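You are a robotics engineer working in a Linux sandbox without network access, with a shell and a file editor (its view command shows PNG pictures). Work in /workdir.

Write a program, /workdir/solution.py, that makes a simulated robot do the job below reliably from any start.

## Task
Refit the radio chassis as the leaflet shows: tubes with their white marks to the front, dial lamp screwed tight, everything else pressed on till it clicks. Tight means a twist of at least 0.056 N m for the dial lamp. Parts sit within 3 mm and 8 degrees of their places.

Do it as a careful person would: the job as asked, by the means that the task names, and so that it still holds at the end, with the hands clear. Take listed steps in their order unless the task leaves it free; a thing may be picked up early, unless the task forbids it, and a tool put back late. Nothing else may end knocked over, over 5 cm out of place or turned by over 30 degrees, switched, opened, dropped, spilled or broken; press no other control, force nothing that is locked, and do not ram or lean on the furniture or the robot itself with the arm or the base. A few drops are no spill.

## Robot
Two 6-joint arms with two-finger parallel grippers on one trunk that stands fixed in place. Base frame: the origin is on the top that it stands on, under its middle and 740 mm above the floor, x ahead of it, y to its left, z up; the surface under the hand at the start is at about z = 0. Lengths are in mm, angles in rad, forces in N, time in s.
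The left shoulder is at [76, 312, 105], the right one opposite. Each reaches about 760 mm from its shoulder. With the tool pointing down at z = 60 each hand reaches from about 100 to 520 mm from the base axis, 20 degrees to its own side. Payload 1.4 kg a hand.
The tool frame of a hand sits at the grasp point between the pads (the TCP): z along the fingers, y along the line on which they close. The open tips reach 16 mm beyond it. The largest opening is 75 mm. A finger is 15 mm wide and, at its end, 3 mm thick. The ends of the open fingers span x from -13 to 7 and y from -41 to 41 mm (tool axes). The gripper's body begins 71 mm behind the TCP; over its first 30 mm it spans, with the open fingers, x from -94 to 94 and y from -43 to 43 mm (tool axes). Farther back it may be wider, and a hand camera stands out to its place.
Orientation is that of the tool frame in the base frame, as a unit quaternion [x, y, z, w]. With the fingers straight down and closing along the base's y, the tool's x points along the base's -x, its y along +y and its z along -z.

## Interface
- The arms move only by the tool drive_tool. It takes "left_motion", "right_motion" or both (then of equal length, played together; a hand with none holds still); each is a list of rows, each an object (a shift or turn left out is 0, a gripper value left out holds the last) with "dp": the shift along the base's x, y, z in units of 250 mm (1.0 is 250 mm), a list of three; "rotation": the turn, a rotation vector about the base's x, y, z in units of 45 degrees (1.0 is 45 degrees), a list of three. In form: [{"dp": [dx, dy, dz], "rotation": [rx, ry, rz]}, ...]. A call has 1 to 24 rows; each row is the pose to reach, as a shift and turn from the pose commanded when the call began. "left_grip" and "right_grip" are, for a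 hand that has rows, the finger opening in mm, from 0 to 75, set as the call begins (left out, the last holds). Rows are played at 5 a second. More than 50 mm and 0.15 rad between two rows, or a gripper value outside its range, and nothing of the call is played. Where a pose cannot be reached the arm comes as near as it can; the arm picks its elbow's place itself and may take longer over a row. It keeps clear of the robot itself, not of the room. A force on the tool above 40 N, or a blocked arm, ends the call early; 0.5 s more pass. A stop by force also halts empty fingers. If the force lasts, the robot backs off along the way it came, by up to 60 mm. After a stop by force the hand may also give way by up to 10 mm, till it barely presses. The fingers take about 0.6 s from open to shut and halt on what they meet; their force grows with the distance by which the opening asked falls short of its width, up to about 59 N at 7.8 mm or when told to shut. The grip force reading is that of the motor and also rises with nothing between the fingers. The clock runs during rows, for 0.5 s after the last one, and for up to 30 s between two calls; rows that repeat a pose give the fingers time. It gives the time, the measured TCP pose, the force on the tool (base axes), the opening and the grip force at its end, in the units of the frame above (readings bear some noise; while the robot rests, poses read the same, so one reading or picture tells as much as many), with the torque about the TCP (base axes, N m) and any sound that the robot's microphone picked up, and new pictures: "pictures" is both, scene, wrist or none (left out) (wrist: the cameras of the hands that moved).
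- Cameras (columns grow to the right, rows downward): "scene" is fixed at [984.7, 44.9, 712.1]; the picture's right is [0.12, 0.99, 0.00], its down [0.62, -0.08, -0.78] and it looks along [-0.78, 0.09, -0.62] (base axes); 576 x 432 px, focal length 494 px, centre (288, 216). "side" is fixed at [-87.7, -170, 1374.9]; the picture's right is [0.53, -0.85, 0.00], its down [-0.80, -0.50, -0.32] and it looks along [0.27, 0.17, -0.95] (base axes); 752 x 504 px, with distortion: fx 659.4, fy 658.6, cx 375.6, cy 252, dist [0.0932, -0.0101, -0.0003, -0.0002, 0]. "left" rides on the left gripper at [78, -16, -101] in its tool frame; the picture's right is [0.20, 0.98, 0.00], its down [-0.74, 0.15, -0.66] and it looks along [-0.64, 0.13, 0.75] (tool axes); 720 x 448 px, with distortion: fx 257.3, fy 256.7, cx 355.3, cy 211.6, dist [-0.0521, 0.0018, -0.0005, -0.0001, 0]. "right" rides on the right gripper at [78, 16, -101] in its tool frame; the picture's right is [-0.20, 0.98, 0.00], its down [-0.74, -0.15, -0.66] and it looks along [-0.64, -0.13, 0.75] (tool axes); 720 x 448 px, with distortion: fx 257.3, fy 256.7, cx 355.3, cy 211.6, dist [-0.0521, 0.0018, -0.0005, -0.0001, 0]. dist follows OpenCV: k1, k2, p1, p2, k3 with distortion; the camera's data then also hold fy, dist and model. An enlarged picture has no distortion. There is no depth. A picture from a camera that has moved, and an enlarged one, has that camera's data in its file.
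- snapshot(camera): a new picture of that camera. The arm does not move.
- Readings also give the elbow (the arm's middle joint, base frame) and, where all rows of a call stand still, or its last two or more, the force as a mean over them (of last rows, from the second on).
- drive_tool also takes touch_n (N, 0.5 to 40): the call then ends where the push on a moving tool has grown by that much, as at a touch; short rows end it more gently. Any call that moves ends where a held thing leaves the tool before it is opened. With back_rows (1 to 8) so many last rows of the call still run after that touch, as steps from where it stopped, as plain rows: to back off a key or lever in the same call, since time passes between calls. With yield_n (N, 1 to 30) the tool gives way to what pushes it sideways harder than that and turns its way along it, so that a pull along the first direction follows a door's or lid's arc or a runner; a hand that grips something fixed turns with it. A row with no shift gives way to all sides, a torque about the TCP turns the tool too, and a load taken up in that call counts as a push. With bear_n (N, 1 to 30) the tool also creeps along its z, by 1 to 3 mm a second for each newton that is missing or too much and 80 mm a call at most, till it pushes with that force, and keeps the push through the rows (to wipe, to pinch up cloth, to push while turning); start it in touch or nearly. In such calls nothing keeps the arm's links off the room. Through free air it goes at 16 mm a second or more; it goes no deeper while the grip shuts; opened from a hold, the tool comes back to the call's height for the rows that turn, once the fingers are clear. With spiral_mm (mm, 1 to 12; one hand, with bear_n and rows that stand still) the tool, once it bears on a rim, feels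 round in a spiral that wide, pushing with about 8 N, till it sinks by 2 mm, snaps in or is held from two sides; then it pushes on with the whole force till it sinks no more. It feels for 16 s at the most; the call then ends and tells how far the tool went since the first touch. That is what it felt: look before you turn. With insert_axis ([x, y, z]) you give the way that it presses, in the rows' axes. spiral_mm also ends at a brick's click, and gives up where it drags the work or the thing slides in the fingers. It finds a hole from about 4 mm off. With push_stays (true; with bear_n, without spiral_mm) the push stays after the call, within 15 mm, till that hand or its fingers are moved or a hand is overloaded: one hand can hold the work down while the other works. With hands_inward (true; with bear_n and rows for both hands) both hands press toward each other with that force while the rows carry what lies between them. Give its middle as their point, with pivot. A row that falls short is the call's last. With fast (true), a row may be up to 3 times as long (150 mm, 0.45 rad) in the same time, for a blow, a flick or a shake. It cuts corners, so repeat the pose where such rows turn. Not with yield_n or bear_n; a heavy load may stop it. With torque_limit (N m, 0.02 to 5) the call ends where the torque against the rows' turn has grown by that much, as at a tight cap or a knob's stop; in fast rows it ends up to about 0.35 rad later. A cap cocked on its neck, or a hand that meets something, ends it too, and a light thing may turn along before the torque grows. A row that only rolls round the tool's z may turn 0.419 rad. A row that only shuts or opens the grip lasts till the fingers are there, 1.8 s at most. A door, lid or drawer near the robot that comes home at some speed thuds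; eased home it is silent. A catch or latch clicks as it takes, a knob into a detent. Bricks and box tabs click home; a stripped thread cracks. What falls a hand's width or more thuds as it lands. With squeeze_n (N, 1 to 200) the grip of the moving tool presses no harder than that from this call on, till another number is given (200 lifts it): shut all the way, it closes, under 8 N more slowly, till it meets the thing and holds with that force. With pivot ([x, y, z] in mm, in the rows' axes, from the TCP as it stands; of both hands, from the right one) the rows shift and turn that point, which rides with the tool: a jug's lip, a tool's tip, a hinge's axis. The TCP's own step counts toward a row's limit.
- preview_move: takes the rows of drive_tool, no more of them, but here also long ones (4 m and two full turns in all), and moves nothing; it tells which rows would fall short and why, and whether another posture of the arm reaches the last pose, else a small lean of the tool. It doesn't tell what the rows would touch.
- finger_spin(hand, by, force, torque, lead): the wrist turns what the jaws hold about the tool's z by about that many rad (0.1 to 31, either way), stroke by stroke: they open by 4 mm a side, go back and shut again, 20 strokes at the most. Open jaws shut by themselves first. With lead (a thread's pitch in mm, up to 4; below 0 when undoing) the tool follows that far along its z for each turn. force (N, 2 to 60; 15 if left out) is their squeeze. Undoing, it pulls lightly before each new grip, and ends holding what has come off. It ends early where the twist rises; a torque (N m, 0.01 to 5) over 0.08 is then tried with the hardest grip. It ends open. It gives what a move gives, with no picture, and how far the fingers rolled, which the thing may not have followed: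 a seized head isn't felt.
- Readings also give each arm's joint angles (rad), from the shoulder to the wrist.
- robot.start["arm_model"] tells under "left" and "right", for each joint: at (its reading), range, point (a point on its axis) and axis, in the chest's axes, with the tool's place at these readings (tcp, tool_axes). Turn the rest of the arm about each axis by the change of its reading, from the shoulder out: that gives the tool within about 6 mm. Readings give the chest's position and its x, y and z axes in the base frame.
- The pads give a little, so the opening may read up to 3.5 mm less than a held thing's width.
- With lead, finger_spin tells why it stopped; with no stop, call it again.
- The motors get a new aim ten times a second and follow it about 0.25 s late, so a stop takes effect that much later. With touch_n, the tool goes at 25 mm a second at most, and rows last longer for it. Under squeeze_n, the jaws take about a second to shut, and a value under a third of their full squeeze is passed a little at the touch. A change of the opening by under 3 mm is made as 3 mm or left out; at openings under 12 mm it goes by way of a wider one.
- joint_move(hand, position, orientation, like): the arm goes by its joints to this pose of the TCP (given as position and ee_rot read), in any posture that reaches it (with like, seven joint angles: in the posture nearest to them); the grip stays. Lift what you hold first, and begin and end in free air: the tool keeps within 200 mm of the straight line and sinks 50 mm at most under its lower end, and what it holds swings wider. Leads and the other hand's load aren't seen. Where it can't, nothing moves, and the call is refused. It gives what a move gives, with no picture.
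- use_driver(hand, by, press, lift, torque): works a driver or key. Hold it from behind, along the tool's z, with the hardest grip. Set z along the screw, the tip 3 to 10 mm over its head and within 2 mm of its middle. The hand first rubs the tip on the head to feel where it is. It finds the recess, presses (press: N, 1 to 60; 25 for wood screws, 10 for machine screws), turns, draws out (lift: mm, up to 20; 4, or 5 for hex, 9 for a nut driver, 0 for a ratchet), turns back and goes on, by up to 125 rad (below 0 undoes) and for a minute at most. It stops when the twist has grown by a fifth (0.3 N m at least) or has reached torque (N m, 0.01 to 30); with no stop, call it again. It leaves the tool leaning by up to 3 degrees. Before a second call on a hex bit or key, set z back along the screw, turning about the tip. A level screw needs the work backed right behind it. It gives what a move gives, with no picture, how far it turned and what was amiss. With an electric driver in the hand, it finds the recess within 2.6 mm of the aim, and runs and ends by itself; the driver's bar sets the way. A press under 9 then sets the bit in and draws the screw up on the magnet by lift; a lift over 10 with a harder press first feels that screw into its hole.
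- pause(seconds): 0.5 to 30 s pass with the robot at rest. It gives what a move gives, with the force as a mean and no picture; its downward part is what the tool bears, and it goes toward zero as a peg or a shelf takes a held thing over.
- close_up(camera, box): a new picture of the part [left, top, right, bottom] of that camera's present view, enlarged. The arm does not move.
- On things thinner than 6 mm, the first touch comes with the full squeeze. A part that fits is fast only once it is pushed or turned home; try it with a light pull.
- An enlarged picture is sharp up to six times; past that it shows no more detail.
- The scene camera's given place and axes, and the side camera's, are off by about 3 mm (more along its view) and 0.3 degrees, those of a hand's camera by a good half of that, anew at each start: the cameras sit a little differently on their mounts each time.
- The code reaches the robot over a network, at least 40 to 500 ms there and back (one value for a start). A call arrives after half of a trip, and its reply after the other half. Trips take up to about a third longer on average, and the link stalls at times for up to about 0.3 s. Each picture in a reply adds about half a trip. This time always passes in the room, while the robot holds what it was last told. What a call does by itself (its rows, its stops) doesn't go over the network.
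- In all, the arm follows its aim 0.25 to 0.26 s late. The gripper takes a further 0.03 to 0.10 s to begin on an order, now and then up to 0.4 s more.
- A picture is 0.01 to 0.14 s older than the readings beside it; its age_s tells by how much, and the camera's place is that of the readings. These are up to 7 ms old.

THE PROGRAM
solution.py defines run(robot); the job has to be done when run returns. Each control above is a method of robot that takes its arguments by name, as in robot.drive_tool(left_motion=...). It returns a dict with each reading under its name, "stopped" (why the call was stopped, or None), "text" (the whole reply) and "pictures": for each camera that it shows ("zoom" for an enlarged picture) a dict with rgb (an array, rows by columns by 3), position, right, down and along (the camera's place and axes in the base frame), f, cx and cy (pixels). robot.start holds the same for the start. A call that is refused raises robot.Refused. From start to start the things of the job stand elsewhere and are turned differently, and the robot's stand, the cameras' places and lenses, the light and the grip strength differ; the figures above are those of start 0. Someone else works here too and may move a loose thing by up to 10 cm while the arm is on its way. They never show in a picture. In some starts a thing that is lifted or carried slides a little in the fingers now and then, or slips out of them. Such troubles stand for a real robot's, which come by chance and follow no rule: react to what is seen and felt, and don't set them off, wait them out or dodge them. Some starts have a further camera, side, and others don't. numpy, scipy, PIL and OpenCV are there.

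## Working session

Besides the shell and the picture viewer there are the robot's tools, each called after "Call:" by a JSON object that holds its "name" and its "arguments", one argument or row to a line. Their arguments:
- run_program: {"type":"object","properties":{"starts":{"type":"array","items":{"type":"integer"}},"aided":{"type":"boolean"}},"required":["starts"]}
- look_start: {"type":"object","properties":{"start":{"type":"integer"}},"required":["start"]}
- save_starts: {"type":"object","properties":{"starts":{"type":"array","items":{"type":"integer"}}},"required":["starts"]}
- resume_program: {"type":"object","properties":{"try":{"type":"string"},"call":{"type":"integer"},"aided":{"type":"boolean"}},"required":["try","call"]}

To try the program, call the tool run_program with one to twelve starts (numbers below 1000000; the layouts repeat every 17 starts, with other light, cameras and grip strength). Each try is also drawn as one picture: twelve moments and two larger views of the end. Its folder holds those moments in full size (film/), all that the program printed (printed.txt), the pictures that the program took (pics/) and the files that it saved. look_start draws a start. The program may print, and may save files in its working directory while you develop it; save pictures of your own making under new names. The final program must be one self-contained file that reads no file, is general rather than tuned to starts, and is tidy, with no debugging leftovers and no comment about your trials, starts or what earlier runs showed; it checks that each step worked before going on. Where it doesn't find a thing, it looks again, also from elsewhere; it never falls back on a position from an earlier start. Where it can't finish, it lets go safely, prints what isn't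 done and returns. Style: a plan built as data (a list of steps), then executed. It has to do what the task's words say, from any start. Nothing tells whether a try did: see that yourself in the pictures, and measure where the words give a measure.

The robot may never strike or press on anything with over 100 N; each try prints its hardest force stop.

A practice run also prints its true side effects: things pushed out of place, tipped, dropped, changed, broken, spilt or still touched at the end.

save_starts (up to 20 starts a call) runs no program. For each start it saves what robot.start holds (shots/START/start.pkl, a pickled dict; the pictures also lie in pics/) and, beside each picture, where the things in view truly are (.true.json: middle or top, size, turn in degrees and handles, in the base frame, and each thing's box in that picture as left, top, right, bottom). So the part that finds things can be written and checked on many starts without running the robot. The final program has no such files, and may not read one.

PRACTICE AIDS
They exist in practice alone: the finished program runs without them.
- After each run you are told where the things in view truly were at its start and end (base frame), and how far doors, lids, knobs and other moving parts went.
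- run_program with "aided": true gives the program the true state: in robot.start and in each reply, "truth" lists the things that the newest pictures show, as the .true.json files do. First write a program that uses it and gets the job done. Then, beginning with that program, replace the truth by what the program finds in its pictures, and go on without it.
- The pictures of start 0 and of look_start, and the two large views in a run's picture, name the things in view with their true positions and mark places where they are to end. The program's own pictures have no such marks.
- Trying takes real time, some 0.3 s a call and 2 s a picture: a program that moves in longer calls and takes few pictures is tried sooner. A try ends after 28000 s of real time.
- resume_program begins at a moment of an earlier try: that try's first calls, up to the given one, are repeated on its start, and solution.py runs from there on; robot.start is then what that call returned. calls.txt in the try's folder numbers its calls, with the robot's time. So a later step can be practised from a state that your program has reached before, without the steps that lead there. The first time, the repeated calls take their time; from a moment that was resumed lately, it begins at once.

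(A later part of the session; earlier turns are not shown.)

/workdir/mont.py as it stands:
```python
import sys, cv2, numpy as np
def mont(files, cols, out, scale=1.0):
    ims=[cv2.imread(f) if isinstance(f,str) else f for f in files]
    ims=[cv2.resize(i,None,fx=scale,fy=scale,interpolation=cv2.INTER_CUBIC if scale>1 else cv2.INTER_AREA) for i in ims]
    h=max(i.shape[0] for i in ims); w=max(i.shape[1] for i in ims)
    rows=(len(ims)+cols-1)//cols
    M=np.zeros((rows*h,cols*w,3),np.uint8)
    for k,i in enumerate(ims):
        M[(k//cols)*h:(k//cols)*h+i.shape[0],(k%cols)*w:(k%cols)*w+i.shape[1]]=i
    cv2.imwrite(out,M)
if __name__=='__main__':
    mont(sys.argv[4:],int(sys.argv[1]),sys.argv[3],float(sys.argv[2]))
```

```bash
cd /workdir && cat src/60_world.py src/62_search.py src/63_locate.py
```

```text
# ---------------------------------------------------------------- what is known of the table


class Part(Body):
    def __init__(self, kind, pose):
        super().__init__(PART_SHAPES[kind], pose)
        self.kind, self.spec = kind, KINDS[kind]
        self.fitted = False
        self.views = []  # recent pictures of it where it is now

    @property
    def middle(self):
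        return apply(self.pose, np.array([0, 0, self.shape.high[2] / 2]))


class World:
    def __init__(self, board, chassis, leaflet):
        self.board, self.chassis = Body(board_shape(), board), Body(chassis_shape(), chassis)
        self.leaflet = Body(leaflet_shape(), leaflet)
        self.robot = [Body(robot_shape(side), np.eye(4)) for side in SIDES.values()]
        self.parts = []

    @property
    def fixtures(self):
        return [self.board, self.chassis, self.leaflet]

    def bodies(self, without=None):
        return self.fixtures + [part for part in self.parts if part is not without]

    def floor(self, x, y):
        """The height of the table or of the fixture on it."""
        points = stack(x, y, 110)
        for _ in range(12):
            points[..., 2] -= distance_to(self.fixtures, points)
        return points[..., 2]

    def freedom(self, part, slack):
        """How closely the place where a part rests ties its pose, as an information matrix."""
        if lean(part.pose) < 6 * DEG:
            x, y, z = apply(part.pose, part.shape.skin(8)).T
            floor = self.floor(x, y)
            if np.ptp(floor) < 1 or floor.min() > z.min() + 5:
                return certainty(slack, slack, 0.3, 0.004, 0.004, 0.001)
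        return certainty(slack, slack, 0.5 * slack, *[0.04 * slack] * 3)

    def free_spots(self, part, radius, step):
        """Points of the table or the felt with a level and empty circle around them."""
        x, y = grid(np.arange(110, 500, step), np.arange(-480, 600, step))
        a = spread(0, 2 * np.pi, 0.8)
        around = self.floor(x[:, None] + radius * np.cos(a), y[:, None] + radius * np.sin(a))
        spots = stack(x, y, around.mean(1))
        above = distance_to(self.bodies(part), spots + (0, 0, radius + 5))
        level = (np.ptp(around, axis=1) < 1) & (spots[:, 2] < FELT + 1) & (above > radius + 4)
        return spots[level]

    def upright_rests(self, part):
        if part.kind in RACK_HOLES:
            holes = [self.board.pose @ shift(*at, 12) for at in RACK_HOLES[part.kind]]
            others = [other for other in self.parts if other is not part]
            return [hole for hole in holes if distance_to(others, origin(hole) + (0, 0, 25)) > 15]
        return list(shift(*self.free_spots(part, 30, 60).T))

    def lying_rests(self, part):
        radius, length = part.shape.high[[0, 2]]
        spots = self.free_spots(part, 52, 45)
        spots = spots[np.argsort(norm(spots - (280, 0.6 * part.middle[1], 0)))][:24:3]
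        return [shift(*spot + (0, 0, radius)) @ turn("z", yaw) @ turn("y", 90 * DEG) @ shift(z=-length / 2)
                for spot in spots for yaw in spread(0, 2 * np.pi, 45 * DEG)]
# ---------------------------------------------------------------- finding parts in pictures

CELL = 5.0
TABLE_X, TABLE_Y = np.arange(10, 720, CELL), np.arange(-640, 740, CELL)
GOOD_FIT = 0.48
AROUND = spread(0, 2 * np.pi, 3 * DEG)


def colour_shares(tones, colour):
    """How likely the tones are of this colour, and how likely of the table, the felt or the wood."""
    def likelihood(name):
        mean, deviation = COLOURS[name]
        return np.exp(-0.5 * norm((tones - mean) / deviation) ** 2) / np.prod(deviation)

    own, plain = likelihood(colour), sum(likelihood(name) for name in ("table", "felt", "wood"))
    return own / (own + plain + 10), plain / (own + plain + 10)


def on_ring(part, radius, height, angles):
    points = stack(radius * np.cos(angles), radius * np.sin(angles), height)
    return apply(part.pose, points.reshape(-1, 3)).reshape(points.shape)


def colour_contrast(views, part, bodies):
    """How much more of the part's colour lies inside its outline than just outside."""
    inside, outside = [np.zeros(10)], [np.zeros(10)]
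    skin = apply(part.pose, part.shape.skin(4))
    for view in views:
        corners = skin[cv2.convexHull(np.float32(view.project(skin)), returnPoints=False)[:, 0]]
        spokes = np.linspace(corners, np.roll(corners, 1, 0), 3, endpoint=False).reshape(-1, 3) - part.middle
        for found, spoke in ((inside, 0.3 * spokes), (inside, 0.8 * spokes), (outside, spokes + 3.5 * unit(spokes))):
            points = part.middle + spoke
            found.append(colour_shares(view.tones(points[view.sees(points, bodies)]), part.spec.colour)[0])
    return np.concatenate(inside).mean() - np.concatenate(outside).mean()


def shade_contrast(views, part, bodies):
    """How much darker the part is where it should be, if its ends are the right way round."""
    found = [np.zeros(30)]
    for view in views:
        for pair in part.spec.shades:
            points = np.array([on_ring(part, *ring, AROUND) for ring in pair])
            sight = unit(origin(view.pose) - points[1])
            facing = (sight * unit(points[1] - on_ring(part, 0, pair[1][1], AROUND))).sum(1) > 0.5
            seen = facing & view.sees(points[0], [part, *bodies]) & view.sees(points[1], bodies)
            found.append(np.diff(view.tones(points)[:, seen, 2], axis=0)[0])
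    return np.concatenate(found).mean()


def read_mark(views, part, bodies):
    """By what angle a tube's white mark is off its -x side, and how sure that is."""
    angles, flank = np.arange(-180, 180) * DEG, 11
    radius, height = np.array(part.spec.mark).T[..., None]
    total, weight = np.zeros(len(angles)), np.zeros(len(angles))
    for view in views:
        fit = register([view], [part], bodies, part.middle, certainty(1, 1, 0.3, 0.003, 0.003, 0.001), (1.5, 1, 0.8))
        points = on_ring(Body(part.shape, fit.move @ part.pose), radius, height, angles + np.pi)
        eye = origin(inverse(part.pose) @ view.pose)
        frontal = np.maximum(np.cos(angles + np.pi - np.arctan2(eye[1], eye[0])) - 0.55, 0) / 0.45
        sharp = view.focal[0] / norm(eye) * min(1, 2 * norm(eye[:2]) / norm(eye))
        light = ndimage.uniform_filter1d(view.tones(points)[..., 2], 7, mode="wrap")
        ridge = light - (np.roll(light, flank, 1) + np.roll(light, -flank, 1)) / 2
        seen = view.sees(points.reshape(-1, 3), bodies).reshape(light.shape) * frontal * sharp ** 2
        total, weight = total + (seen * ridge).mean(0), weight + seen.mean(0)
    score = total / (weight + 0.1)
    near = (score.argmax() + np.arange(-6, 7)) % len(angles)
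    peak = np.maximum(score[near] - 0.6 * score.max(), 1e-9)
    return wrap(angles[near[6]] + peak @ np.arange(-6, 7) * DEG / peak.sum()), total[near[6]] * (score.max() > 0.3)


class Search:
    """Looks for loose parts all over the table: colours suggest places, outlines decide."""

    def __init__(self, world, views):
        self.world, self.views = world, views
        x, y = grid(TABLE_X, TABLE_Y)
        self.floor = stack(x, y, world.floor(x, y))
        self.cells = self.floor + (0, 0, 14)
        self.weights, self.tones = np.zeros((len(views), len(x))), np.zeros((len(views), len(x), 3))
        usual = np.where(self.floor[:, 2:] < 1, COLOURS["table"][0], COLOURS["felt"][0])
        for view, weight, tones in zip(views, self.weights, self.tones):
            away = norm(self.cells - origin(view.pose))
            seen = (away < 560) & (self.floor[:, 2] < PLATE + 2)
            seen[seen] = view.sees(self.cells[seen], world.bodies() + world.robot)
            plain = seen & (self.floor[:, 2] < FELT + 1)
            if plain.sum() > 300:
                cast = view.cast + np.median(view.tones(self.cells[plain]) - usual[plain], 0)
                view.cast = cast.clip((-0.1, -0.1, -0.5), (0.1, 0.1, 0.5))
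            weight[seen], tones[seen] = (300 / np.maximum(away[seen], 180)) ** 3, view.tones(self.cells[seen])

    def votes(self, colour, radius):
        """How well each cell suits the middle of a patch of this colour with plain surroundings."""
        def blurred(values, width):
            return ndimage.gaussian_filter(values.reshape(len(TABLE_X), -1), width / CELL).ravel()

        free = distance_to(self.world.bodies() + self.world.robot, self.cells, 6) > 5
        weights = free * (self.floor[:, 2] < FELT + 1) * self.weights / (self.weights.sum(0) + 0.1)
        own, plain = ((share * weights).sum(0) for share in colour_shares(self.tones, colour))
        surround = blurred(plain, 2.5 * radius) / (blurred(weights.sum(0), 2.5 * radius) + 0.02)
        return blurred(own, 0.5 * radius) * np.clip(3 * surround - 0.9, 0, 1)

    def best_views(self, point):
        weights = self.weights[:, norm(self.cells[:, :2] - point[:2]) < 25].mean(1)
        return [self.views[i] for i in np.argsort(-weights)[:4] if weights[i] > 0.2 * weights.max()]

    def judge(self, kind, pose):
        """Fit a part to the pictures from this pose on, and score the result."""
        part, others = Part(kind, pose), self.world.bodies() + self.world.robot
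        part.views = self.best_views(part.middle)
        fit = register(part.views, [part], others, part.middle, self.world.freedom(part, 4), (4, 2.5, 1.5, 1))
        part.pose, support = fit.move @ pose, fit.quality * fit.count / (fit.count + 6)
        if support < GOOD_FIT:
            return 0, part
        colour, shade = colour_contrast(part.views, part, others), shade_contrast(part.views, part, others)
        return support + 0.4 * colour + 0.5 * np.clip(shade, -0.2, 0.2) + 0.03 * min(part.pose[2, 2], 0), part

    def in_racks(self, kind, count):
        holes = [self.world.board.pose @ shift(*at, 12) for at in RACK_HOLES.get(kind, [])]
        return [self.judge(kind, hole) for hole in holes if distance_to(self.world.parts, origin(hole) + (0, 0, 25)) > 5]

    def around(self, kind, cells):
        """The best fit of the part with its middle over one of these cells."""
        shape, views = PART_SHAPES[kind], self.best_views(self.cells[cells].mean(0))
        tilts = (0, 90, 180) if np.ptp(self.floor[cells, 2]) < 2 else (0, 28, 90, 180)
        turns = np.vstack([turn("z", spread(0, 2 * np.pi, 14 / (1 + shape.high[2] * np.sin(tilt)))) @ turn("y", tilt)
                           for tilt in np.array(tilts) * DEG]) @ shift(z=-shape.high[2] / 2)
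        turns = shift(z=-apply(turns, shape.skin(4))[..., 2].min(1)) @ turns
        poses = (shift(*self.floor[cells].T)[:, None] @ turns).reshape(-1, 4, 4)
        totals, counts = sum((np.array(edge_scores(view, shape, poses, 2, 2)) for view in views), np.zeros((2, 1)))
        scores, found = totals / (counts + 10 * len(views) + 1) + np.zeros(len(poses)), []
        for _ in range(4):
            best = poses[scores.argmax()]
            found.append(self.judge(kind, best))
            scores[poses[:, :3, 2] @ best[:3, 2] > np.cos(25 * DEG)] = -np.inf
        return max(found, key=lambda candidate: candidate[0])

    def on_table(self, kind, count):
        radius, _, length = PART_SHAPES[kind].high
        votes, found = self.votes(KINDS[kind].colour, radius), []
        for _ in range(count + 3):
            if votes.max() < 0.2:
                break
            away = norm(self.cells[:, :2] - self.cells[votes.argmax(), :2])
            score, part = self.around(kind, np.flatnonzero((away < length / 2 + 6) & (votes > 0.4 * votes.max())))
            votes[(away < radius + 5) | (score > 0) & (distance_to([part], self.cells, 11) < 10)] = 0
            found += [(score, part)] * bool(score > GOOD_FIT + 0.15)
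        return found

    def find(self, kind, count):
        """Add up to so many parts of this kind to the world; tell how many are still missing."""
        for candidates in (self.in_racks, self.on_table):
            for score, part in sorted(candidates(kind, count) if count else [], key=lambda found: -found[0]):
                if count and score and distance_to(self.world.parts, part.middle) > 5:
                    self.world.parts.append(part)
                    count -= 1
        return count
# ---------------------------------------------------------------- finding the board, the chassis and the leaflet


def flattened(pose):
    return shift(*origin(pose)[:2]) @ turn("z", heading(pose))


def locate(views, shapes, guess, ranges, step):
    """The pose on the table, within these ranges of x, y and turn, at which the shapes' edges show best."""
    for blur, thin in ((3, 5), (1.5, 2)):
        x, y, yaw = grid(*[spread(-half, half, s) for half, s in zip(ranges, (step, step, step / 260))])
        poses = guess @ shift(x, y) @ turn("z", yaw)
        guess = poses[sum(edge_scores(view, shape, poses, blur, thin)[0] for view in views for shape in shapes).argmax()]
        ranges, step = (1.5 * step, 1.5 * step, 1.5 * step / 260), step / 3
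    return guess


def settle(views, body, others, slack=5):
    """Fit a thing that stands on the table to the pictures."""
    fit = register(views, [body], others, origin(body.pose), certainty(slack, slack, 1, 0.002, 0.002, slack / 200))
    body.pose = flattened(fit.move @ body.pose)
    return fit


def locate_radio(view, world):
    """Find the board and the chassis in a fixed camera's picture; tell how well they fit."""
    board, chassis = world.board, world.chassis
    board.pose = locate([view], [board.shape, chassis.shape], shift(350, 0), (170, 350, 0.3), 10)
    settle([view], board, [])
    chassis.pose = locate([view], [chassis.shape], board.pose, (100, 110, 0.25), 7)
    fit = register([view], [chassis], [], origin(view.pose), certainty(5, 5, 5, 0.006, 0.006, 0.006))
    view.pose = inverse(fit.move) @ view.pose
    return min(settle([view], chassis, []).quality, settle([view], board, [chassis]).quality)
```

```bash
cd /workdir && cat src/65_plan.py src/70_sight.py src/80_job.py
```

```text
# ---------------------------------------------------------------- choosing grasps and paths

PITCHES = np.arange(-140, 141, 10) * DEG  # between the tool and the part's axis; above 0 the camera sees its side
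SPINS = np.arange(24) * 15 * DEG
FINGER_GAP = 5  # least room between an open finger and the part
CARRY_COST = 4.0
HARDEST_PUSH = 30

Carry = namedtuple("Carry", "arm hold grasp goal final cost")


@lru_cache(None)
def grasps(kind):
    """The tool's poses in a part's frame, by hold, pitch and spin."""
    height, depth, _ = np.array(KINDS[kind].holds).T[:, :, None, None]
    return turn("z", SPINS) @ shift(z=height) @ turn("y", -PITCHES[:, None]) @ HAND_DOWN @ shift(z=-depth)


def lift_of(part, pose, seating=False):
    """How far above its pose a part, or the open hand around it, starts and ends a journey."""
    if seating:
        return part.spec.entry - part.spec.seat + 20
    return 35 if lean(pose) < 45 * DEG else 40


def grasp_costs(arm, part, pose, bodies, seating=False):
    """How awkward each grasp of a part at this pose is for the arm; infinite where it cannot be used."""
    tools = pose @ grasps(part.kind)
    costs = np.full(tools.shape[:3], np.inf)
    index = np.argwhere(tools[..., 2, 2] < -0.3)
    q, room = arm.model.joints(shift(z=[[0], [lift_of(part, pose, seating)]]) @ tools[tuple(index.T)])
    q, room, pitch = q[0], room.min(0), PITCHES[index[:, 1]]
    cost = 0.5 * (1 + tools[tuple(index.T)][:, 2, 2]) + 0.2 * index[:, 0]
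    if seating:
        tips = origin(inverse(grasps(part.kind)[tuple(index.T)]))
        room = np.minimum(room, joint_room(q + deflection(q, tips, (0, 0, -HARDEST_PUSH))) + 0.04)
        cost += np.where(pitch, np.inf, 0) if part.kind == "lamp" else ((pitch - 15 * DEG) / (25 * DEG)) ** 2
    cost += np.where(room > 0.04, (np.maximum(0.25 - room, 0) / 0.2) ** 2, np.inf)
    for hold, (_, _, width) in enumerate(part.spec.holds):
        usable = np.isfinite(cost) & (index[:, 0] == hold)
        if usable.any():
            gap = arm.clearance(q[usable], bodies, width + 2 * FINGER_GAP, enough=7)
            tight = np.where(gap > 0, 2 * (np.maximum(7 - gap, 0) / 7) ** 2, np.inf)
            costs[tuple(index[usable].T)] = cost[usable] + tight
    return costs


def plan_carry(arms, world, part, seat, avoid=()):
    """The next carry that brings the part to its seat, straight or by way of places to take it anew."""
    bodies = world.bodies(part)

    def costs(pose, seating=False):
        """By the part's turn about its own axis, then arm, hold, pitch and spin."""
        table = np.array([grasp_costs(arm, part, pose, bodies, seating) for arm in arms], np.float32)
        return np.stack([np.roll(table, -k, -1) for k in range(len(SPINS))])

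    picking = costs(part.pose)[0]
    for index, arm in enumerate(arms):
        for other, tool in avoid:
            miss = difference(tool, part.pose @ grasps(part.kind))
            picking[index] += 3 * (other is arm) * (norm(miss[..., :3]) < 30) * (norm(miss[..., 3:]) < 20 * DEG)
    placing = costs(seat, True)[:1 if part.spec.mark else None]
    onward, goals = placing.min(0), seat @ turn("z", SPINS[placing.argmin(0)])
    final = np.ones(onward.shape, bool)
    for carries, rests in enumerate([world.upright_rests, world.lying_rests, world.upright_rests], 1):
        if np.isinf(picking).all() or (picking + onward).min() < CARRY_COST * carries + 2:
            break
        before, rests = onward.copy(), rests(part)
        detours = [(norm(origin(rest) - part.middle) + norm(origin(rest) - origin(seat))) / 1000 for rest in rests]
        for tried, i in enumerate(np.argsort(detours)):
            table = costs(rests[i])
            table += (table + before).min((1, 2, 3, 4), keepdims=True) + CARRY_COST + detours[i]
            better = table.min(0) < onward
            onward[better], final[better] = table.min(0)[better], False
            goals[better] = rests[i] @ turn("z", SPINS[table.argmin(0)[better]])
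            if (picking + onward).min() < CARRY_COST * carries + 1 + 0.1 * tried:
                break
    total = picking + onward
    best = np.unravel_index(total.argmin(), total.shape)
    if not np.isfinite(total[best]):
        return None
    return Carry(arms[best[0]], part.spec.holds[best[1]], grasps(part.kind)[best[1:]], goals[best], final[best],
                 total[best])


def plan_path(arm, bodies, goal, opening):
    """Straight legs in joint space from where the arm is to the goal, as clear of everything as can be."""
    start, grasp = arm.q, arm.grasp if arm.load else None

    def ways_out(q):
        up, back = grid((30, 70, 120, 180), (0, 70))
        moves = shift(-back * np.cos(q[0]), -back * np.sin(q[0]), up)
        lifted = arm.solve(moves @ arm.trim @ arm.model.tool(q))[0]
        return [q, *lifted.clip(JOINT_LOW + 0.03, JOINT_HIGH - 0.03), np.r_[q[0], PARKED[1:5], q[5]]]

    def dense(a, b):
        return np.linspace(a, b, 2 + int(np.abs(b - a) @ (500, 450, 400, 300, 230, 110) / 14))

    ends = np.array([start, goal])
    end_points, end_gaps = origin(arm.model.tool(ends)), arm.clearance(ends, bodies, opening, grasp)

    @lru_cache(None)
    def shortfall(i, j):
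        path = dense(stops[i], stops[j])
        away = norm(origin(arm.model.tool(path))[:, None] - end_points)
        wanted = np.minimum((end_gaps - 2 + 0.25 * away).min(1), 16)
        return max(0, (wanted - arm.clearance(path, bodies, opening, grasp)).max())

    stops = ways_out(start) + ways_out(goal)
    count = len(stops) // 2
    routes = [[(a, b) for a, b in ((0, i), (i, count + j), (count + j, count)) if a != b]
              for i in range(count) for j in range(count)]
    routes.sort(key=lambda route: sum(len(dense(stops[a], stops[b])) + 3 for a, b in route))
    route = next((route for route in routes if not any(shortfall(*leg) for leg in route)), None)
    route = route or min(routes, key=lambda route: max(shortfall(*leg) for leg in route))
    if max(shortfall(*leg) for leg in route) > 12:
        raise Setback("no free path")
    return [dense(stops[a], stops[b]) for a, b in route]


def plan_viewpoint(arm, bodies, unseen, target, distance, earlier=()):
    """Joint angles from which the hand's camera looks down on the target, from a new side if it can."""
    bearing, tilt, roll, scale = grid(spread(0, 2 * np.pi, 0.5), np.arange(0, 61, 12) * DEG,
                                      spread(0, 2 * np.pi, 0.4), (0.8, 1, 1.25))
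    tools = turn("z", bearing) @ turn("y", -tilt) @ turn("z", roll - bearing) @ HAND_DOWN
    cameras = tools @ arm.model.camera_mount()
    sight = rotate(cameras, unit(np.array([[0, -0.35, 1]])))[:, 0]
    tools[:, :3, 3] = target - distance * scale[:, None] * sight - origin(cameras)
    q, room = arm.model.joints(tools)
    cost = 3 * (1 + sight[:, 2]) + np.abs(scale - 1) + 0.15 * np.abs(q - arm.q).max(1)
    for eye in earlier:
        cost += 1.5 * np.exp(-(norm(unit(target - eye) - sight) / 0.35) ** 2)
    best = np.argsort(np.where(room > 0.08, cost, np.inf))[:min(250, (room > 0.08).sum())]
    if len(best):
        rays = target - sight[best, None] * np.linspace(45, 0.8 * distance, 12)[:, None]
        free = arm.clearance(q[best], bodies + unseen, 75) > 15
        free &= distance_to([*bodies, arm.robot], rays, 4).min(1) > 3
        if free.any():
            return q[best[free][0]], cost[best[free][0]]
    return None, np.inf


PARKED = np.array([0.95, -0.45, 0.1, -0.25, 0, 0])  # of the left arm
# ---------------------------------------------------------------- looking


class Eyes:
    """Takes pictures with the hands' cameras and keeps the arms and the world in step with them."""

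    def __init__(self, link, world):
        self.link, self.world = link, world

    def look(self, arm):
        picture = self.link.call("snapshot", camera=arm.side)["pictures"][arm.side]
        q, strain, model, world = arm.q, arm.strain, arm.model, self.world
        tool = model.tool(q, strain)
        view = View(picture, tool @ model.camera_mount())
        view.hide([apply(tool, hull) for hull in hand_hulls(arm.opening)], 3)
        doubt, eye, marks = model.uncertainty(q, strain), origin(view.pose), [world.board, world.chassis]
        others = [*world.parts, world.leaflet, arm.robot]
        prior = np.linalg.inv(9 * doubt)
        if np.diag(doubt)[3:].max() > 0.012 ** 2:
            turns = stack(*grid(np.linspace(-0.13, 0.13, 27), np.linspace(-0.13, 0.13, 27), np.linspace(-0.06, 0.06, 5)))
            moves = motion(np.c_[0 * turns, rotate(view.pose, turns)], eye)
            scores = sum(edge_scores(view, mark.shape, moves @ mark.pose, 1.5, 3)[0] for mark in marks)
            view.pose, prior = inverse(moves[scores.argmax()]) @ view.pose, certainty(10, 10, 10, 0.06, 0.06, 0.06)
        fit = register([view], marks, others, eye, prior, (6, 4, 2.5, 1.5, 1, 0.8))
        view.fit = fit
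        if fit.quality > 0.45 and fit.count > 40:
            view.pose = inverse(fit.move) @ view.pose
            model.learn(q, strain, view.pose, fit.information)
        else:
            view.pose = tool @ model.camera_mount()
        arm.trim = view.pose @ inverse(model.tool(q, strain) @ model.camera_mount())
        if arm.load:
            arm.load.pose = arm.tool @ inverse(arm.grasp)
        return view

    def refit(self, part, views, prior, about=None):
        about = part.middle if about is None else about
        fit = register(views, [part], self.world.bodies(part), about, prior, (3, 2, 1.5, 1, 0.8))
        part.pose = fit.move @ part.pose
        return fit

    def check(self, arm, part):
        """Look at a loose part from where the arm is and correct its pose."""
        view = self.look(arm)
        tilt = 0.004 if lean(part.pose) < 5 * DEG else 0.02
        return self.refit(part, [view], certainty(2.5, 2.5, 0.7, tilt, tilt, 0.05))

    def check_load(self, arm):
        """Look at the held part and correct the grasp."""
        view, part = self.look(arm), arm.load
        part.views = [view] + [old.moved(view.pose) for old in part.views[:1]]
        fit = self.refit(part, part.views, certainty(0.7, 0.5, 0.7, 0.004, 0.012, 0.004, axes=arm.tool), origin(arm.tool))
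        arm.grasp = inverse(part.pose) @ arm.tool
        return fit
# ---------------------------------------------------------------- handling the parts


class Job:
    def __init__(self, link, world):
        self.link, self.world = link, world
        self.arms = [Arm(link, side) for side in SIDES]
        self.eyes = Eyes(link, world)
        self.unseen = [Body(Shape().block((0, -900, 0), (900, 900, 125)), np.eye(4))]

    def obstacles(self, arm):
        return self.world.bodies(arm.load) + self.unseen

    def swing(self, arm, q, opening=None):
        legs = plan_path(arm, self.obstacles(arm), q, arm.opening if opening is None else opening)
        arm.follow(legs, FAST, grip=opening)

    def park(self, arm):
        rest = PARKED * (SIDES[arm.side], 1, 1, 1, 1, 1)
        if np.abs(arm.q - rest).max() > 0.1:
            self.swing(arm, rest)

    def travel(self, arm, q, opening=None):
        for other in self.arms:
            if other is not arm:
                self.park(other)
        self.swing(arm, q, opening)

    def view_of(self, arm, target, distance, earlier=()):
        q, _ = plan_viewpoint(arm, self.world.bodies(), self.unseen, target, distance, earlier)
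        if q is not None:
            self.travel(arm, q, 75)
            return self.eyes.look(arm)

    def roomy_opening(self, arm, part, tool, width):
        """The widest opening at which the fingers still have room beside the part."""
        q, bodies = arm.solve(tool)[0][None], self.world.bodies(part)
        return max(width + 2 * np.array([FINGER_GAP, 7, 10]),
                   key=lambda opening: min(arm.clearance(q, bodies, opening)[0] + 1.5, (opening - width) / 2))

    def take(self, part, carry):
        arm, (height, _, width) = carry.arm, carry.hold
        opening = self.roomy_opening(arm, part, part.pose @ carry.grasp, width)
        lift = lift_of(part, part.pose)
        self.travel(arm, arm.solve(shift(z=lift) @ part.pose @ carry.grasp)[0], opening)
        self.eyes.check(arm, part)
        for attempt in range(3):
            arm.line(part.pose @ carry.grasp, SLOW if attempt else BRISK)
            self.eyes.check(arm, part)
            if norm(origin(arm.tool) - origin(part.pose @ carry.grasp)) < 2.5:
                break
        arm.grip(0, rows=2)
        if abs(arm.opening - width) > 4:
            raise Setback("the fingers closed on something else")
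        self.eyes.check(arm, part)
        held = apply(part.pose, np.array([0, 0, height]))
        across, axis = arm.tool[:3, 1], part.pose[:3, 2]
        square = motion(np.r_[0, 0, 0, np.cross(across, axis) * (across @ axis)], held)
        arm.load, arm.grasp, part.views = part, inverse(square @ part.pose) @ arm.tool, []
        arm.rise(lift)

    def release(self, arm, width):
        part, arm.load = arm.load, None
        part.views = []
        arm.grip(self.roomy_opening(arm, part, arm.tool, width), rows=2)
        arm.rise(lift_of(part, part.pose))

    def hover(self, arm, goal, height):
        """Hold the part just over this height, lined up so that it sinks onto its place."""
        arm.line(shift(z=height + 5 - origin(goal)[2]) @ goal @ arm.grasp)
        self.eyes.check_load(arm)
        path = jacobian(arm.q, arm.tip)[1]
        drift = path / path[2] * (height - origin(arm.load.pose)[2])
        return arm.align(arm.tip, origin(goal) - drift, 0.6)
```

```bash
cd /workdir && cat dev2.py dev3.py; cat truth.py
```

```text
"offline helpers: worlds from truth"
from core import *
import pickle,glob,time,json
from truth import layout_truth
np.set_printoptions(precision=2,suppress=True,linewidth=170)
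NAMES={'lamp':'lamp','black':'black','small':'small','large':'large','cover':'cover','shield':'shield','knob':'knob'}
def kind_of(t): return next((k for k in NAMES if k in t['name']),None)
def flat_pose(t,dx=0): return shift(t['centre'][0],t['centre'][1])@turn('z',(t['yaw']+90)*DEG)@shift(dx)
def truth_pose(t,sign=1):
    k=kind_of(t); L=PART_SHAPES[k].high[2]
    if t['tilt']<8: R=turn('z',(t['yaw']+90)*DEG)
    else: R=turn('z',(t['yaw']+90*sign)*DEG)@turn('y',t['tilt']*DEG)
    return shift(*t['centre'])@R@shift(z=-L/2)
def truth_world(T,sign=1):
    g=lambda n:next((t for t in T if n in t['name']),None)
    lf=g('leaflet') or dict(centre=[610,g('board')['centre'][1]],yaw=-90)
    w=World(flat_pose(g('board')),flat_pose(g('chassis')),flat_pose(lf,-96))
    for t in T:
        if kind_of(t): w.parts.append(Part(kind_of(t),truth_pose(t,sign)))
    return w
def load_start(L):
    d=next(d for d in sorted(glob.glob('/workdir/shots/*')) if int(d.split('/')[-1])%17==L); return pickle.load(open(d+'/start.pkl','rb'))
class FakeRobot:
    def __init__(s,st): s.start=st
STEPS=[('lamp',LAMP_HOLDER)]+[(k,at) for k in('black','small','large') for at in SOCKETS[k]]+[('cover',at) for at in COILS]+[('shield',at) for at in SOCKETS['small']]+[('knob',at) for at in SHAFTS]
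def describe(c,part):
    T=part.pose@c.grasp; z=c.grasp[:3,2]; x=c.grasp[:3,0]; pitch=np.arctan2(-x[2],-z[2])/DEG
    return '%-5s h%d pitch %4.0f -> %s %s lean %.0f cost %.1f  q %s | %s'%(c.arm.side,c.hold[0],pitch,'SEAT' if c.final else 'rest',origin(c.goal).round(),lean(c.goal)/DEG,c.cost,(c.arm.solve(T)[0]/DEG).round(),(c.arm.solve(c.goal@c.grasp)[0]/DEG).round())
"online helpers"
from dev2 import *
import os
cv2.setNumThreads(1)
class DevLink(Link):
    def __init__(s,robot): super().__init__(robot); s.n=0; s.log=[]; s.known=set()
    def call(s,control,**k):
        r=super().call(control,**k); s.n+=1
        extra=[l for l in r['text'].split('\n') if l.strip() and not any(l.startswith(p) for p in('left_','right_','chest','clock','taken','3.0','left joints','right joints'))]
        if extra: print('   [%d t%.0f %s]'%(s.n,s.readings['clock'],control),' | '.join(extra)[:500])
        s.log.append(dict(n=s.n,control=control,args=k,text=r['text'],state={x:v for x,v in r.items() if x not in('pictures','arm_model','text')}))
        return r
class DevEyes(Eyes):
    def __init__(s,*a): super().__init__(*a); s.entries=[]
    def look(s,arm):
        before=arm.tool; v=super().look(arm); d=difference(before,arm.tool); w=s.world
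        print(s.link.n,'t%.0f look'%s.link.readings['clock'],arm.side,'q%.2f n%d'%(v.fit.quality,v.fit.count),d[:3].round(1),(d[3:]/DEG).round(1))
        pic=s.link.readings['pictures'][arm.side]
        s.entries.append(dict(n=s.link.n,side=arm.side,pic={**pic,'rgb':cv2.imencode('.png',pic['rgb'])[1]},pose=v.pose,tool=arm.tool,opening=arm.opening,parts=[(p.kind,p.pose.copy()) for p in w.parts],load=w.parts.index(arm.load) if arm.load else None,q=arm.q,aim=arm.aim,chassis=w.chassis.pose,board=w.board.pose,leaflet=w.leaflet.pose,truth=s.link.readings.get('truth'),quality=v.fit.quality))
        with open('views.pkl','ab') as f: pickle.dump(s.entries.pop(),f)
        return v
def entries(run):
    out=[]
    with open(run+'/views.pkl','rb') as f:
        while True:
            try: out.append(pickle.load(f))
            except EOFError: return out
def review(e):
    v=View({**e['pic'],'rgb':cv2.imdecode(e['pic']['rgb'],1)},e['pose']); v.hide([apply(e['tool'],h) for h in hand_hulls(e['opening'])],3); return v
def reworld(e):
    w=World(e['board'],e['chassis'],e['leaflet']); w.parts=[Part(k,p) for k,p in e['parts']]; return w
def survey_world(S):
    E=entries('runs/012_start%d'%S); w=reworld(E[-1]); lf=[t for e in E for t in e['truth'] if 'leaflet' in t['name']]
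    if lf: w.leaflet.pose=flat_pose(lf[0],-96)
    w.parts=[]; return [review(e) for e in E],w
def start_no(): return int(os.getcwd().split('start')[-1])
def draw(view,bodies,others=(),k=1,col=(0,255,0),im=None):
    if im is None: im=cv2.resize(view.rgb[...,::-1],None,fx=k,fy=k,interpolation=cv2.INTER_CUBIC)
    for b in bodies:
        P,T,f=b.shape.edges(origin(inverse(b.pose)@view.pose)); P=apply(b.pose,P[f]); P=P[view.sees(P,[*bodies,*others])]
        for u in view.project(P): cv2.circle(im,tuple(((u+.5)*k*16-8).astype(int)),14,col,-1,cv2.LINE_AA,4)
    return im
def crop(im,view,pt,half,k=1):
    u=(view.project(np.array(pt,float))+.5)*k
    return cv2.warpAffine(im,np.array([[1,0,half-u[0]],[0,1,half-u[1]]],float),(2*half,2*half))
from mont import mont
def aided_job(robot):
    link=DevLink(robot); w=truth_world(layout_truth(start_no()%17)); job=Job(link,w); job.eyes=DevEyes(link,w); return job
SURVEY={'left':[(0,100,49),(0,-20,49),(20,330,30),(-20,300,30),(-190,150,0),(170,200,0)],'right':[(0,-100,49),(0,-150,30),(0,-320,9),(-170,-300,0),(170,-330,0),(-190,-80,0),(170,-60,0)]}
def survey(job,sides=('left','right')):
    eyes=[]
    for arm in job.arms:
        if arm.side not in sides: continue
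        for t in SURVEY[arm.side]:
            t=apply(job.world.board.pose,np.array(t,float)); v=job.view_of(arm,t,290,eyes)
            if v is None: print('no viewpoint',arm.side,t)
            else: eyes.append(origin(v.pose))
    job.unseen=[]
import sys,traceback
def truth_of(job,part):
    T=[t for t in job.link.readings.get('truth',[]) if part.kind in t['name']]
    return min(T,key=lambda t:norm(np.array(t['centre'])-part.middle)) if T else None
def report(job,arm,part,goal,tag):
    d=difference(goal,part.pose); t=truth_of(job,part)
    print('  %d %-8s'%(job.link.n,tag),d[:3].round(1),(d[3:]/DEG).round(1),'F',arm.read('ft_force'),'w',arm.opening,'| truth-est',t and ((np.array(t['centre'])-part.middle).round(1),t['centre'][2],t['tilt'],t['yaw']))
def _refit(s,part,views,prior,about=None):
    b=part.pose.copy(); f=Eyes.refit(s,part,views,prior,about); d=difference(b,part.pose)
    print('      fit',part.kind,'q%.2f n%d'%(f.quality,f.count),d[:3].round(1),(d[3:]/DEG).round(1)); return f
DevEyes.refit=_refit
def logged(f):
    def run(robot):
        out=sys.stdout; sys.stdout=open('log.txt','w',buffering=1); job=aided_job(robot); t0=time.process_time()
        try: f(job)
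        except Exception: traceback.print_exc(file=sys.stdout); print(traceback.format_exc()[-120:],file=out)
        finally: pickle.dump(job.link.log,open('log.pkl','wb')); print('cpu',time.process_time()-t0); sys.stdout=out
    return run
def choose(job,kind,at):
    seat=job.world.chassis.pose@shift(*at,KINDS[kind].seat)
    opts=[(plan_carry(job.arms,job.world,p,seat),p) for p in job.world.parts if p.kind==kind and not p.fitted]
    c,p=min(opts,key=lambda o:o[0].cost if o[0] else 1e9); print('PLAN',kind,at,describe(c,p)); return c,p
def zoom(job,arm,name):
    cv2.imwrite(name+'.png',job.link.call('close_up',camera=arm.side,box=[235,60,475,260])['pictures']['zoom']['rgb'][...,::-1])
def zoom_view(job,arm,view,point,half,name):
    u=view.project(np.array(point,float)); h=half*view.focal[0]/norm(point-origin(view.pose))
    box=[int(max(0,u[0]-h*1.3)),int(max(0,u[1]-h)),int(min(720,u[0]+h*1.3)),int(min(448,u[1]+h))]
    base=camera_pose(job.link.readings['pictures'][arm.side]); pics=job.link.readings['pictures']
    z=job.link.call('close_up',camera=arm.side,box=box)['pictures']['zoom']; job.link.readings['pictures']=pics
    with open('zooms.pkl','ab') as f: pickle.dump(dict(name=name,pic=z,pose=view.pose@inverse(base)@camera_pose(z),truth=job.link.readings.get('truth')),f)
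def zooms(run):
    out=[]
    with open(run+'/zooms.pkl','rb') as f:
        while True:
            try: out.append(pickle.load(f))
            except EOFError: return out
import json,glob,numpy as np
def layout_truth(L):
    out=[]
    for d in glob.glob('/workdir/shots/*'):
        if int(d.split('/')[-1])%17!=L: continue
        for f in glob.glob(d+'/pics/*.true.json'):
            for t in json.load(open(f))['things']:
                if not any(o['name']==t['name'] and np.linalg.norm(np.subtract(o['centre'],t['centre']))<12 for o in out): out.append(t)
    return out
if __name__=='__main__':
    for L in range(17):
        T=layout_truth(L); print('L',L,len(T),[int(d.split('/')[-1]) for d in glob.glob('/workdir/shots/*') if int(d.split('/')[-1])%17==L])
        for key in ('board','chassis','leaflet','lamp','shield','cover','knob'):
            print('   ',key,[(*map(int,t['centre']),int(t['yaw']),t['tilt']) for t in T if key in t['name']])
```

View /workdir/start0/pics/000_scene.png

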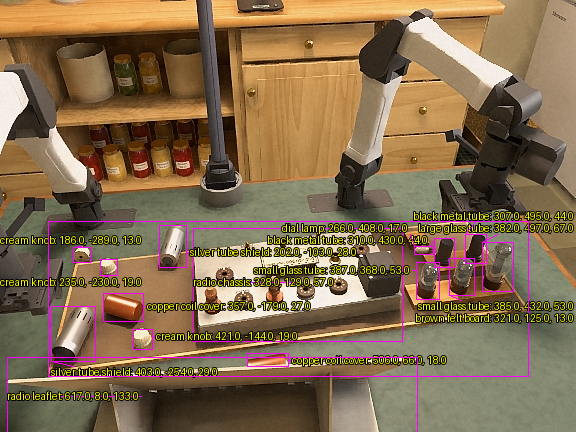

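```bash
cd /workdir && ls runs | tr '\n' ' '; cat solution.py; cat t37.py t40.py t22.py; ls shots | tr '\n' ' '
```

```text
002_start0 004_start3 005_start3 006_start0 007_start13 007_start16 008_start14 009_start0 010_start13 011_start13 011_start30 012_start0 012_start1 012_start10 012_start11 012_start2 012_start3 012_start4 012_start5 012_start6 012_start7 012_start8 012_start9 013_start13 013_start2 013_start30 013_start64 014_start13 014_start2 015_start0 015_start17 015_start2 015_start34 import sys,os; sys.path.insert(0,'/workdir')
from dev3 import *
def go(job):
    S=start_no(); survey(job,('right',)); a=job.arms[1]
    kinds={0:['knob'],17:['shield'],34:['cover'],2:['cover','shield']}[S]
    for i,p in enumerate(job.world.parts):
        if p.kind in kinds and p.middle[1]<0:
            eyes=[]
            for k in range(4 if S!=2 else 2):
                v=job.view_of(a,p.middle,200,eyes)
                if v is None: continue
                eyes.append(origin(v.pose)); zoom_view(job,a,v,p.middle,{'knob':24,'cover':42,'shield':55}[p.kind],'%s%d'%(p.kind,i))
run=logged(go)
from dev3 import *
import sys,core
COUNT=dict(cover=2,shield=2,large=1,small=2,black=2,lamp=1,knob=3)
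F=pickle.load(open('sfit.pkl','rb'))
oj=Search.on_table
def ot(s,kind,count):
    r=oj(s,kind,count); print('  ',kind,[round(float(x[0]),2) for x in r],end=''); return r
if '-v' in sys.argv: Search.on_table=ot
for S in map(int,[a for a in sys.argv[1:] if a[0]!='-']):
    V,w=survey_world(S); T=[t for t in layout_truth(S) if kind_of(t)]; w.parts=[]
    t0=time.time(); s=Search(w,V); t1=time.time()
    miss={k:s.find(k,n) for k,n in COUNT.items()}; out=[]
    for p in w.parts:
        i,t=min([(i,t) for i,t in enumerate(T) if kind_of(t)==p.kind],key=lambda it:norm(p.middle-it[1]['centre']))
        o='%s %.0f/%.0f'%(p.kind[:2],norm(p.middle-t['centre']),lean(p.pose)/DEG-t['tilt'])
        if p.spec.shades: o+=' c%.2f'%shade_contrast(p.views,p,w.bodies(p))
        if p.pose[:3,2]@F[S][i][1][:3,2]<.9: o+=' FLIP'*(p.kind in('knob','lamp'))
        if p.spec.mark:
            a,sure=read_mark(V,p,w.bodies(p)); o+=' m%.1f(%.2f)'%(wrap(heading(p.pose)+a-(t['yaw']+90)*DEG)/DEG,sure)
        if not p.spec.mark: out.append(o)
    print('\n',S,'t %.1f %.1f'%(t1-t0,time.time()-t1),{k:n for k,n in miss.items() if n},' | '.join(out))
from dev3 import *
import sys
D=sorted(glob.glob('shots/*'),key=lambda d:int(d.split('/')[-1]))[int(sys.argv[1])::2]
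for d in D:
    S=int(d.split('/')[-1]); st=pickle.load(open(d+'/start.pkl','rb')); W=truth_world(layout_truth(S%17)); o='%6d'%S
    for cam in ('scene','side'):
        if cam not in st['pictures']: continue
        v=View(st['pictures'][cam],camera_pose(st['pictures'][cam])); w=World(np.eye(4),np.eye(4),np.eye(4)); t=time.time(); q=locate_radio(v,w)
        e=lambda a,b:'%4.0f %4.0f %4.1f'%(*difference(a.pose,b.pose)[:2],difference(a.pose,b.pose)[5]/DEG)
        o+=' | %s q%.2f t%.0f B %s C %s'%(cam,q,time.time()-t,e(W.board,w.board),e(W.chassis,w.chassis))
    print(o,flush=True)
from dev3 import *
import sys
E=entries(sys.argv[1]); print(len(E))
mont([review(e).rgb[...,::-1] for e in E],3,'v/a.png',0.85)
0 1 10 100 1000 1002 1003 101 102 103 11 12 13 14 16 17 18 2 3 4 5 54321 54322 54323 54324 6 7 777777 777778 777779 777780 8 9 
```

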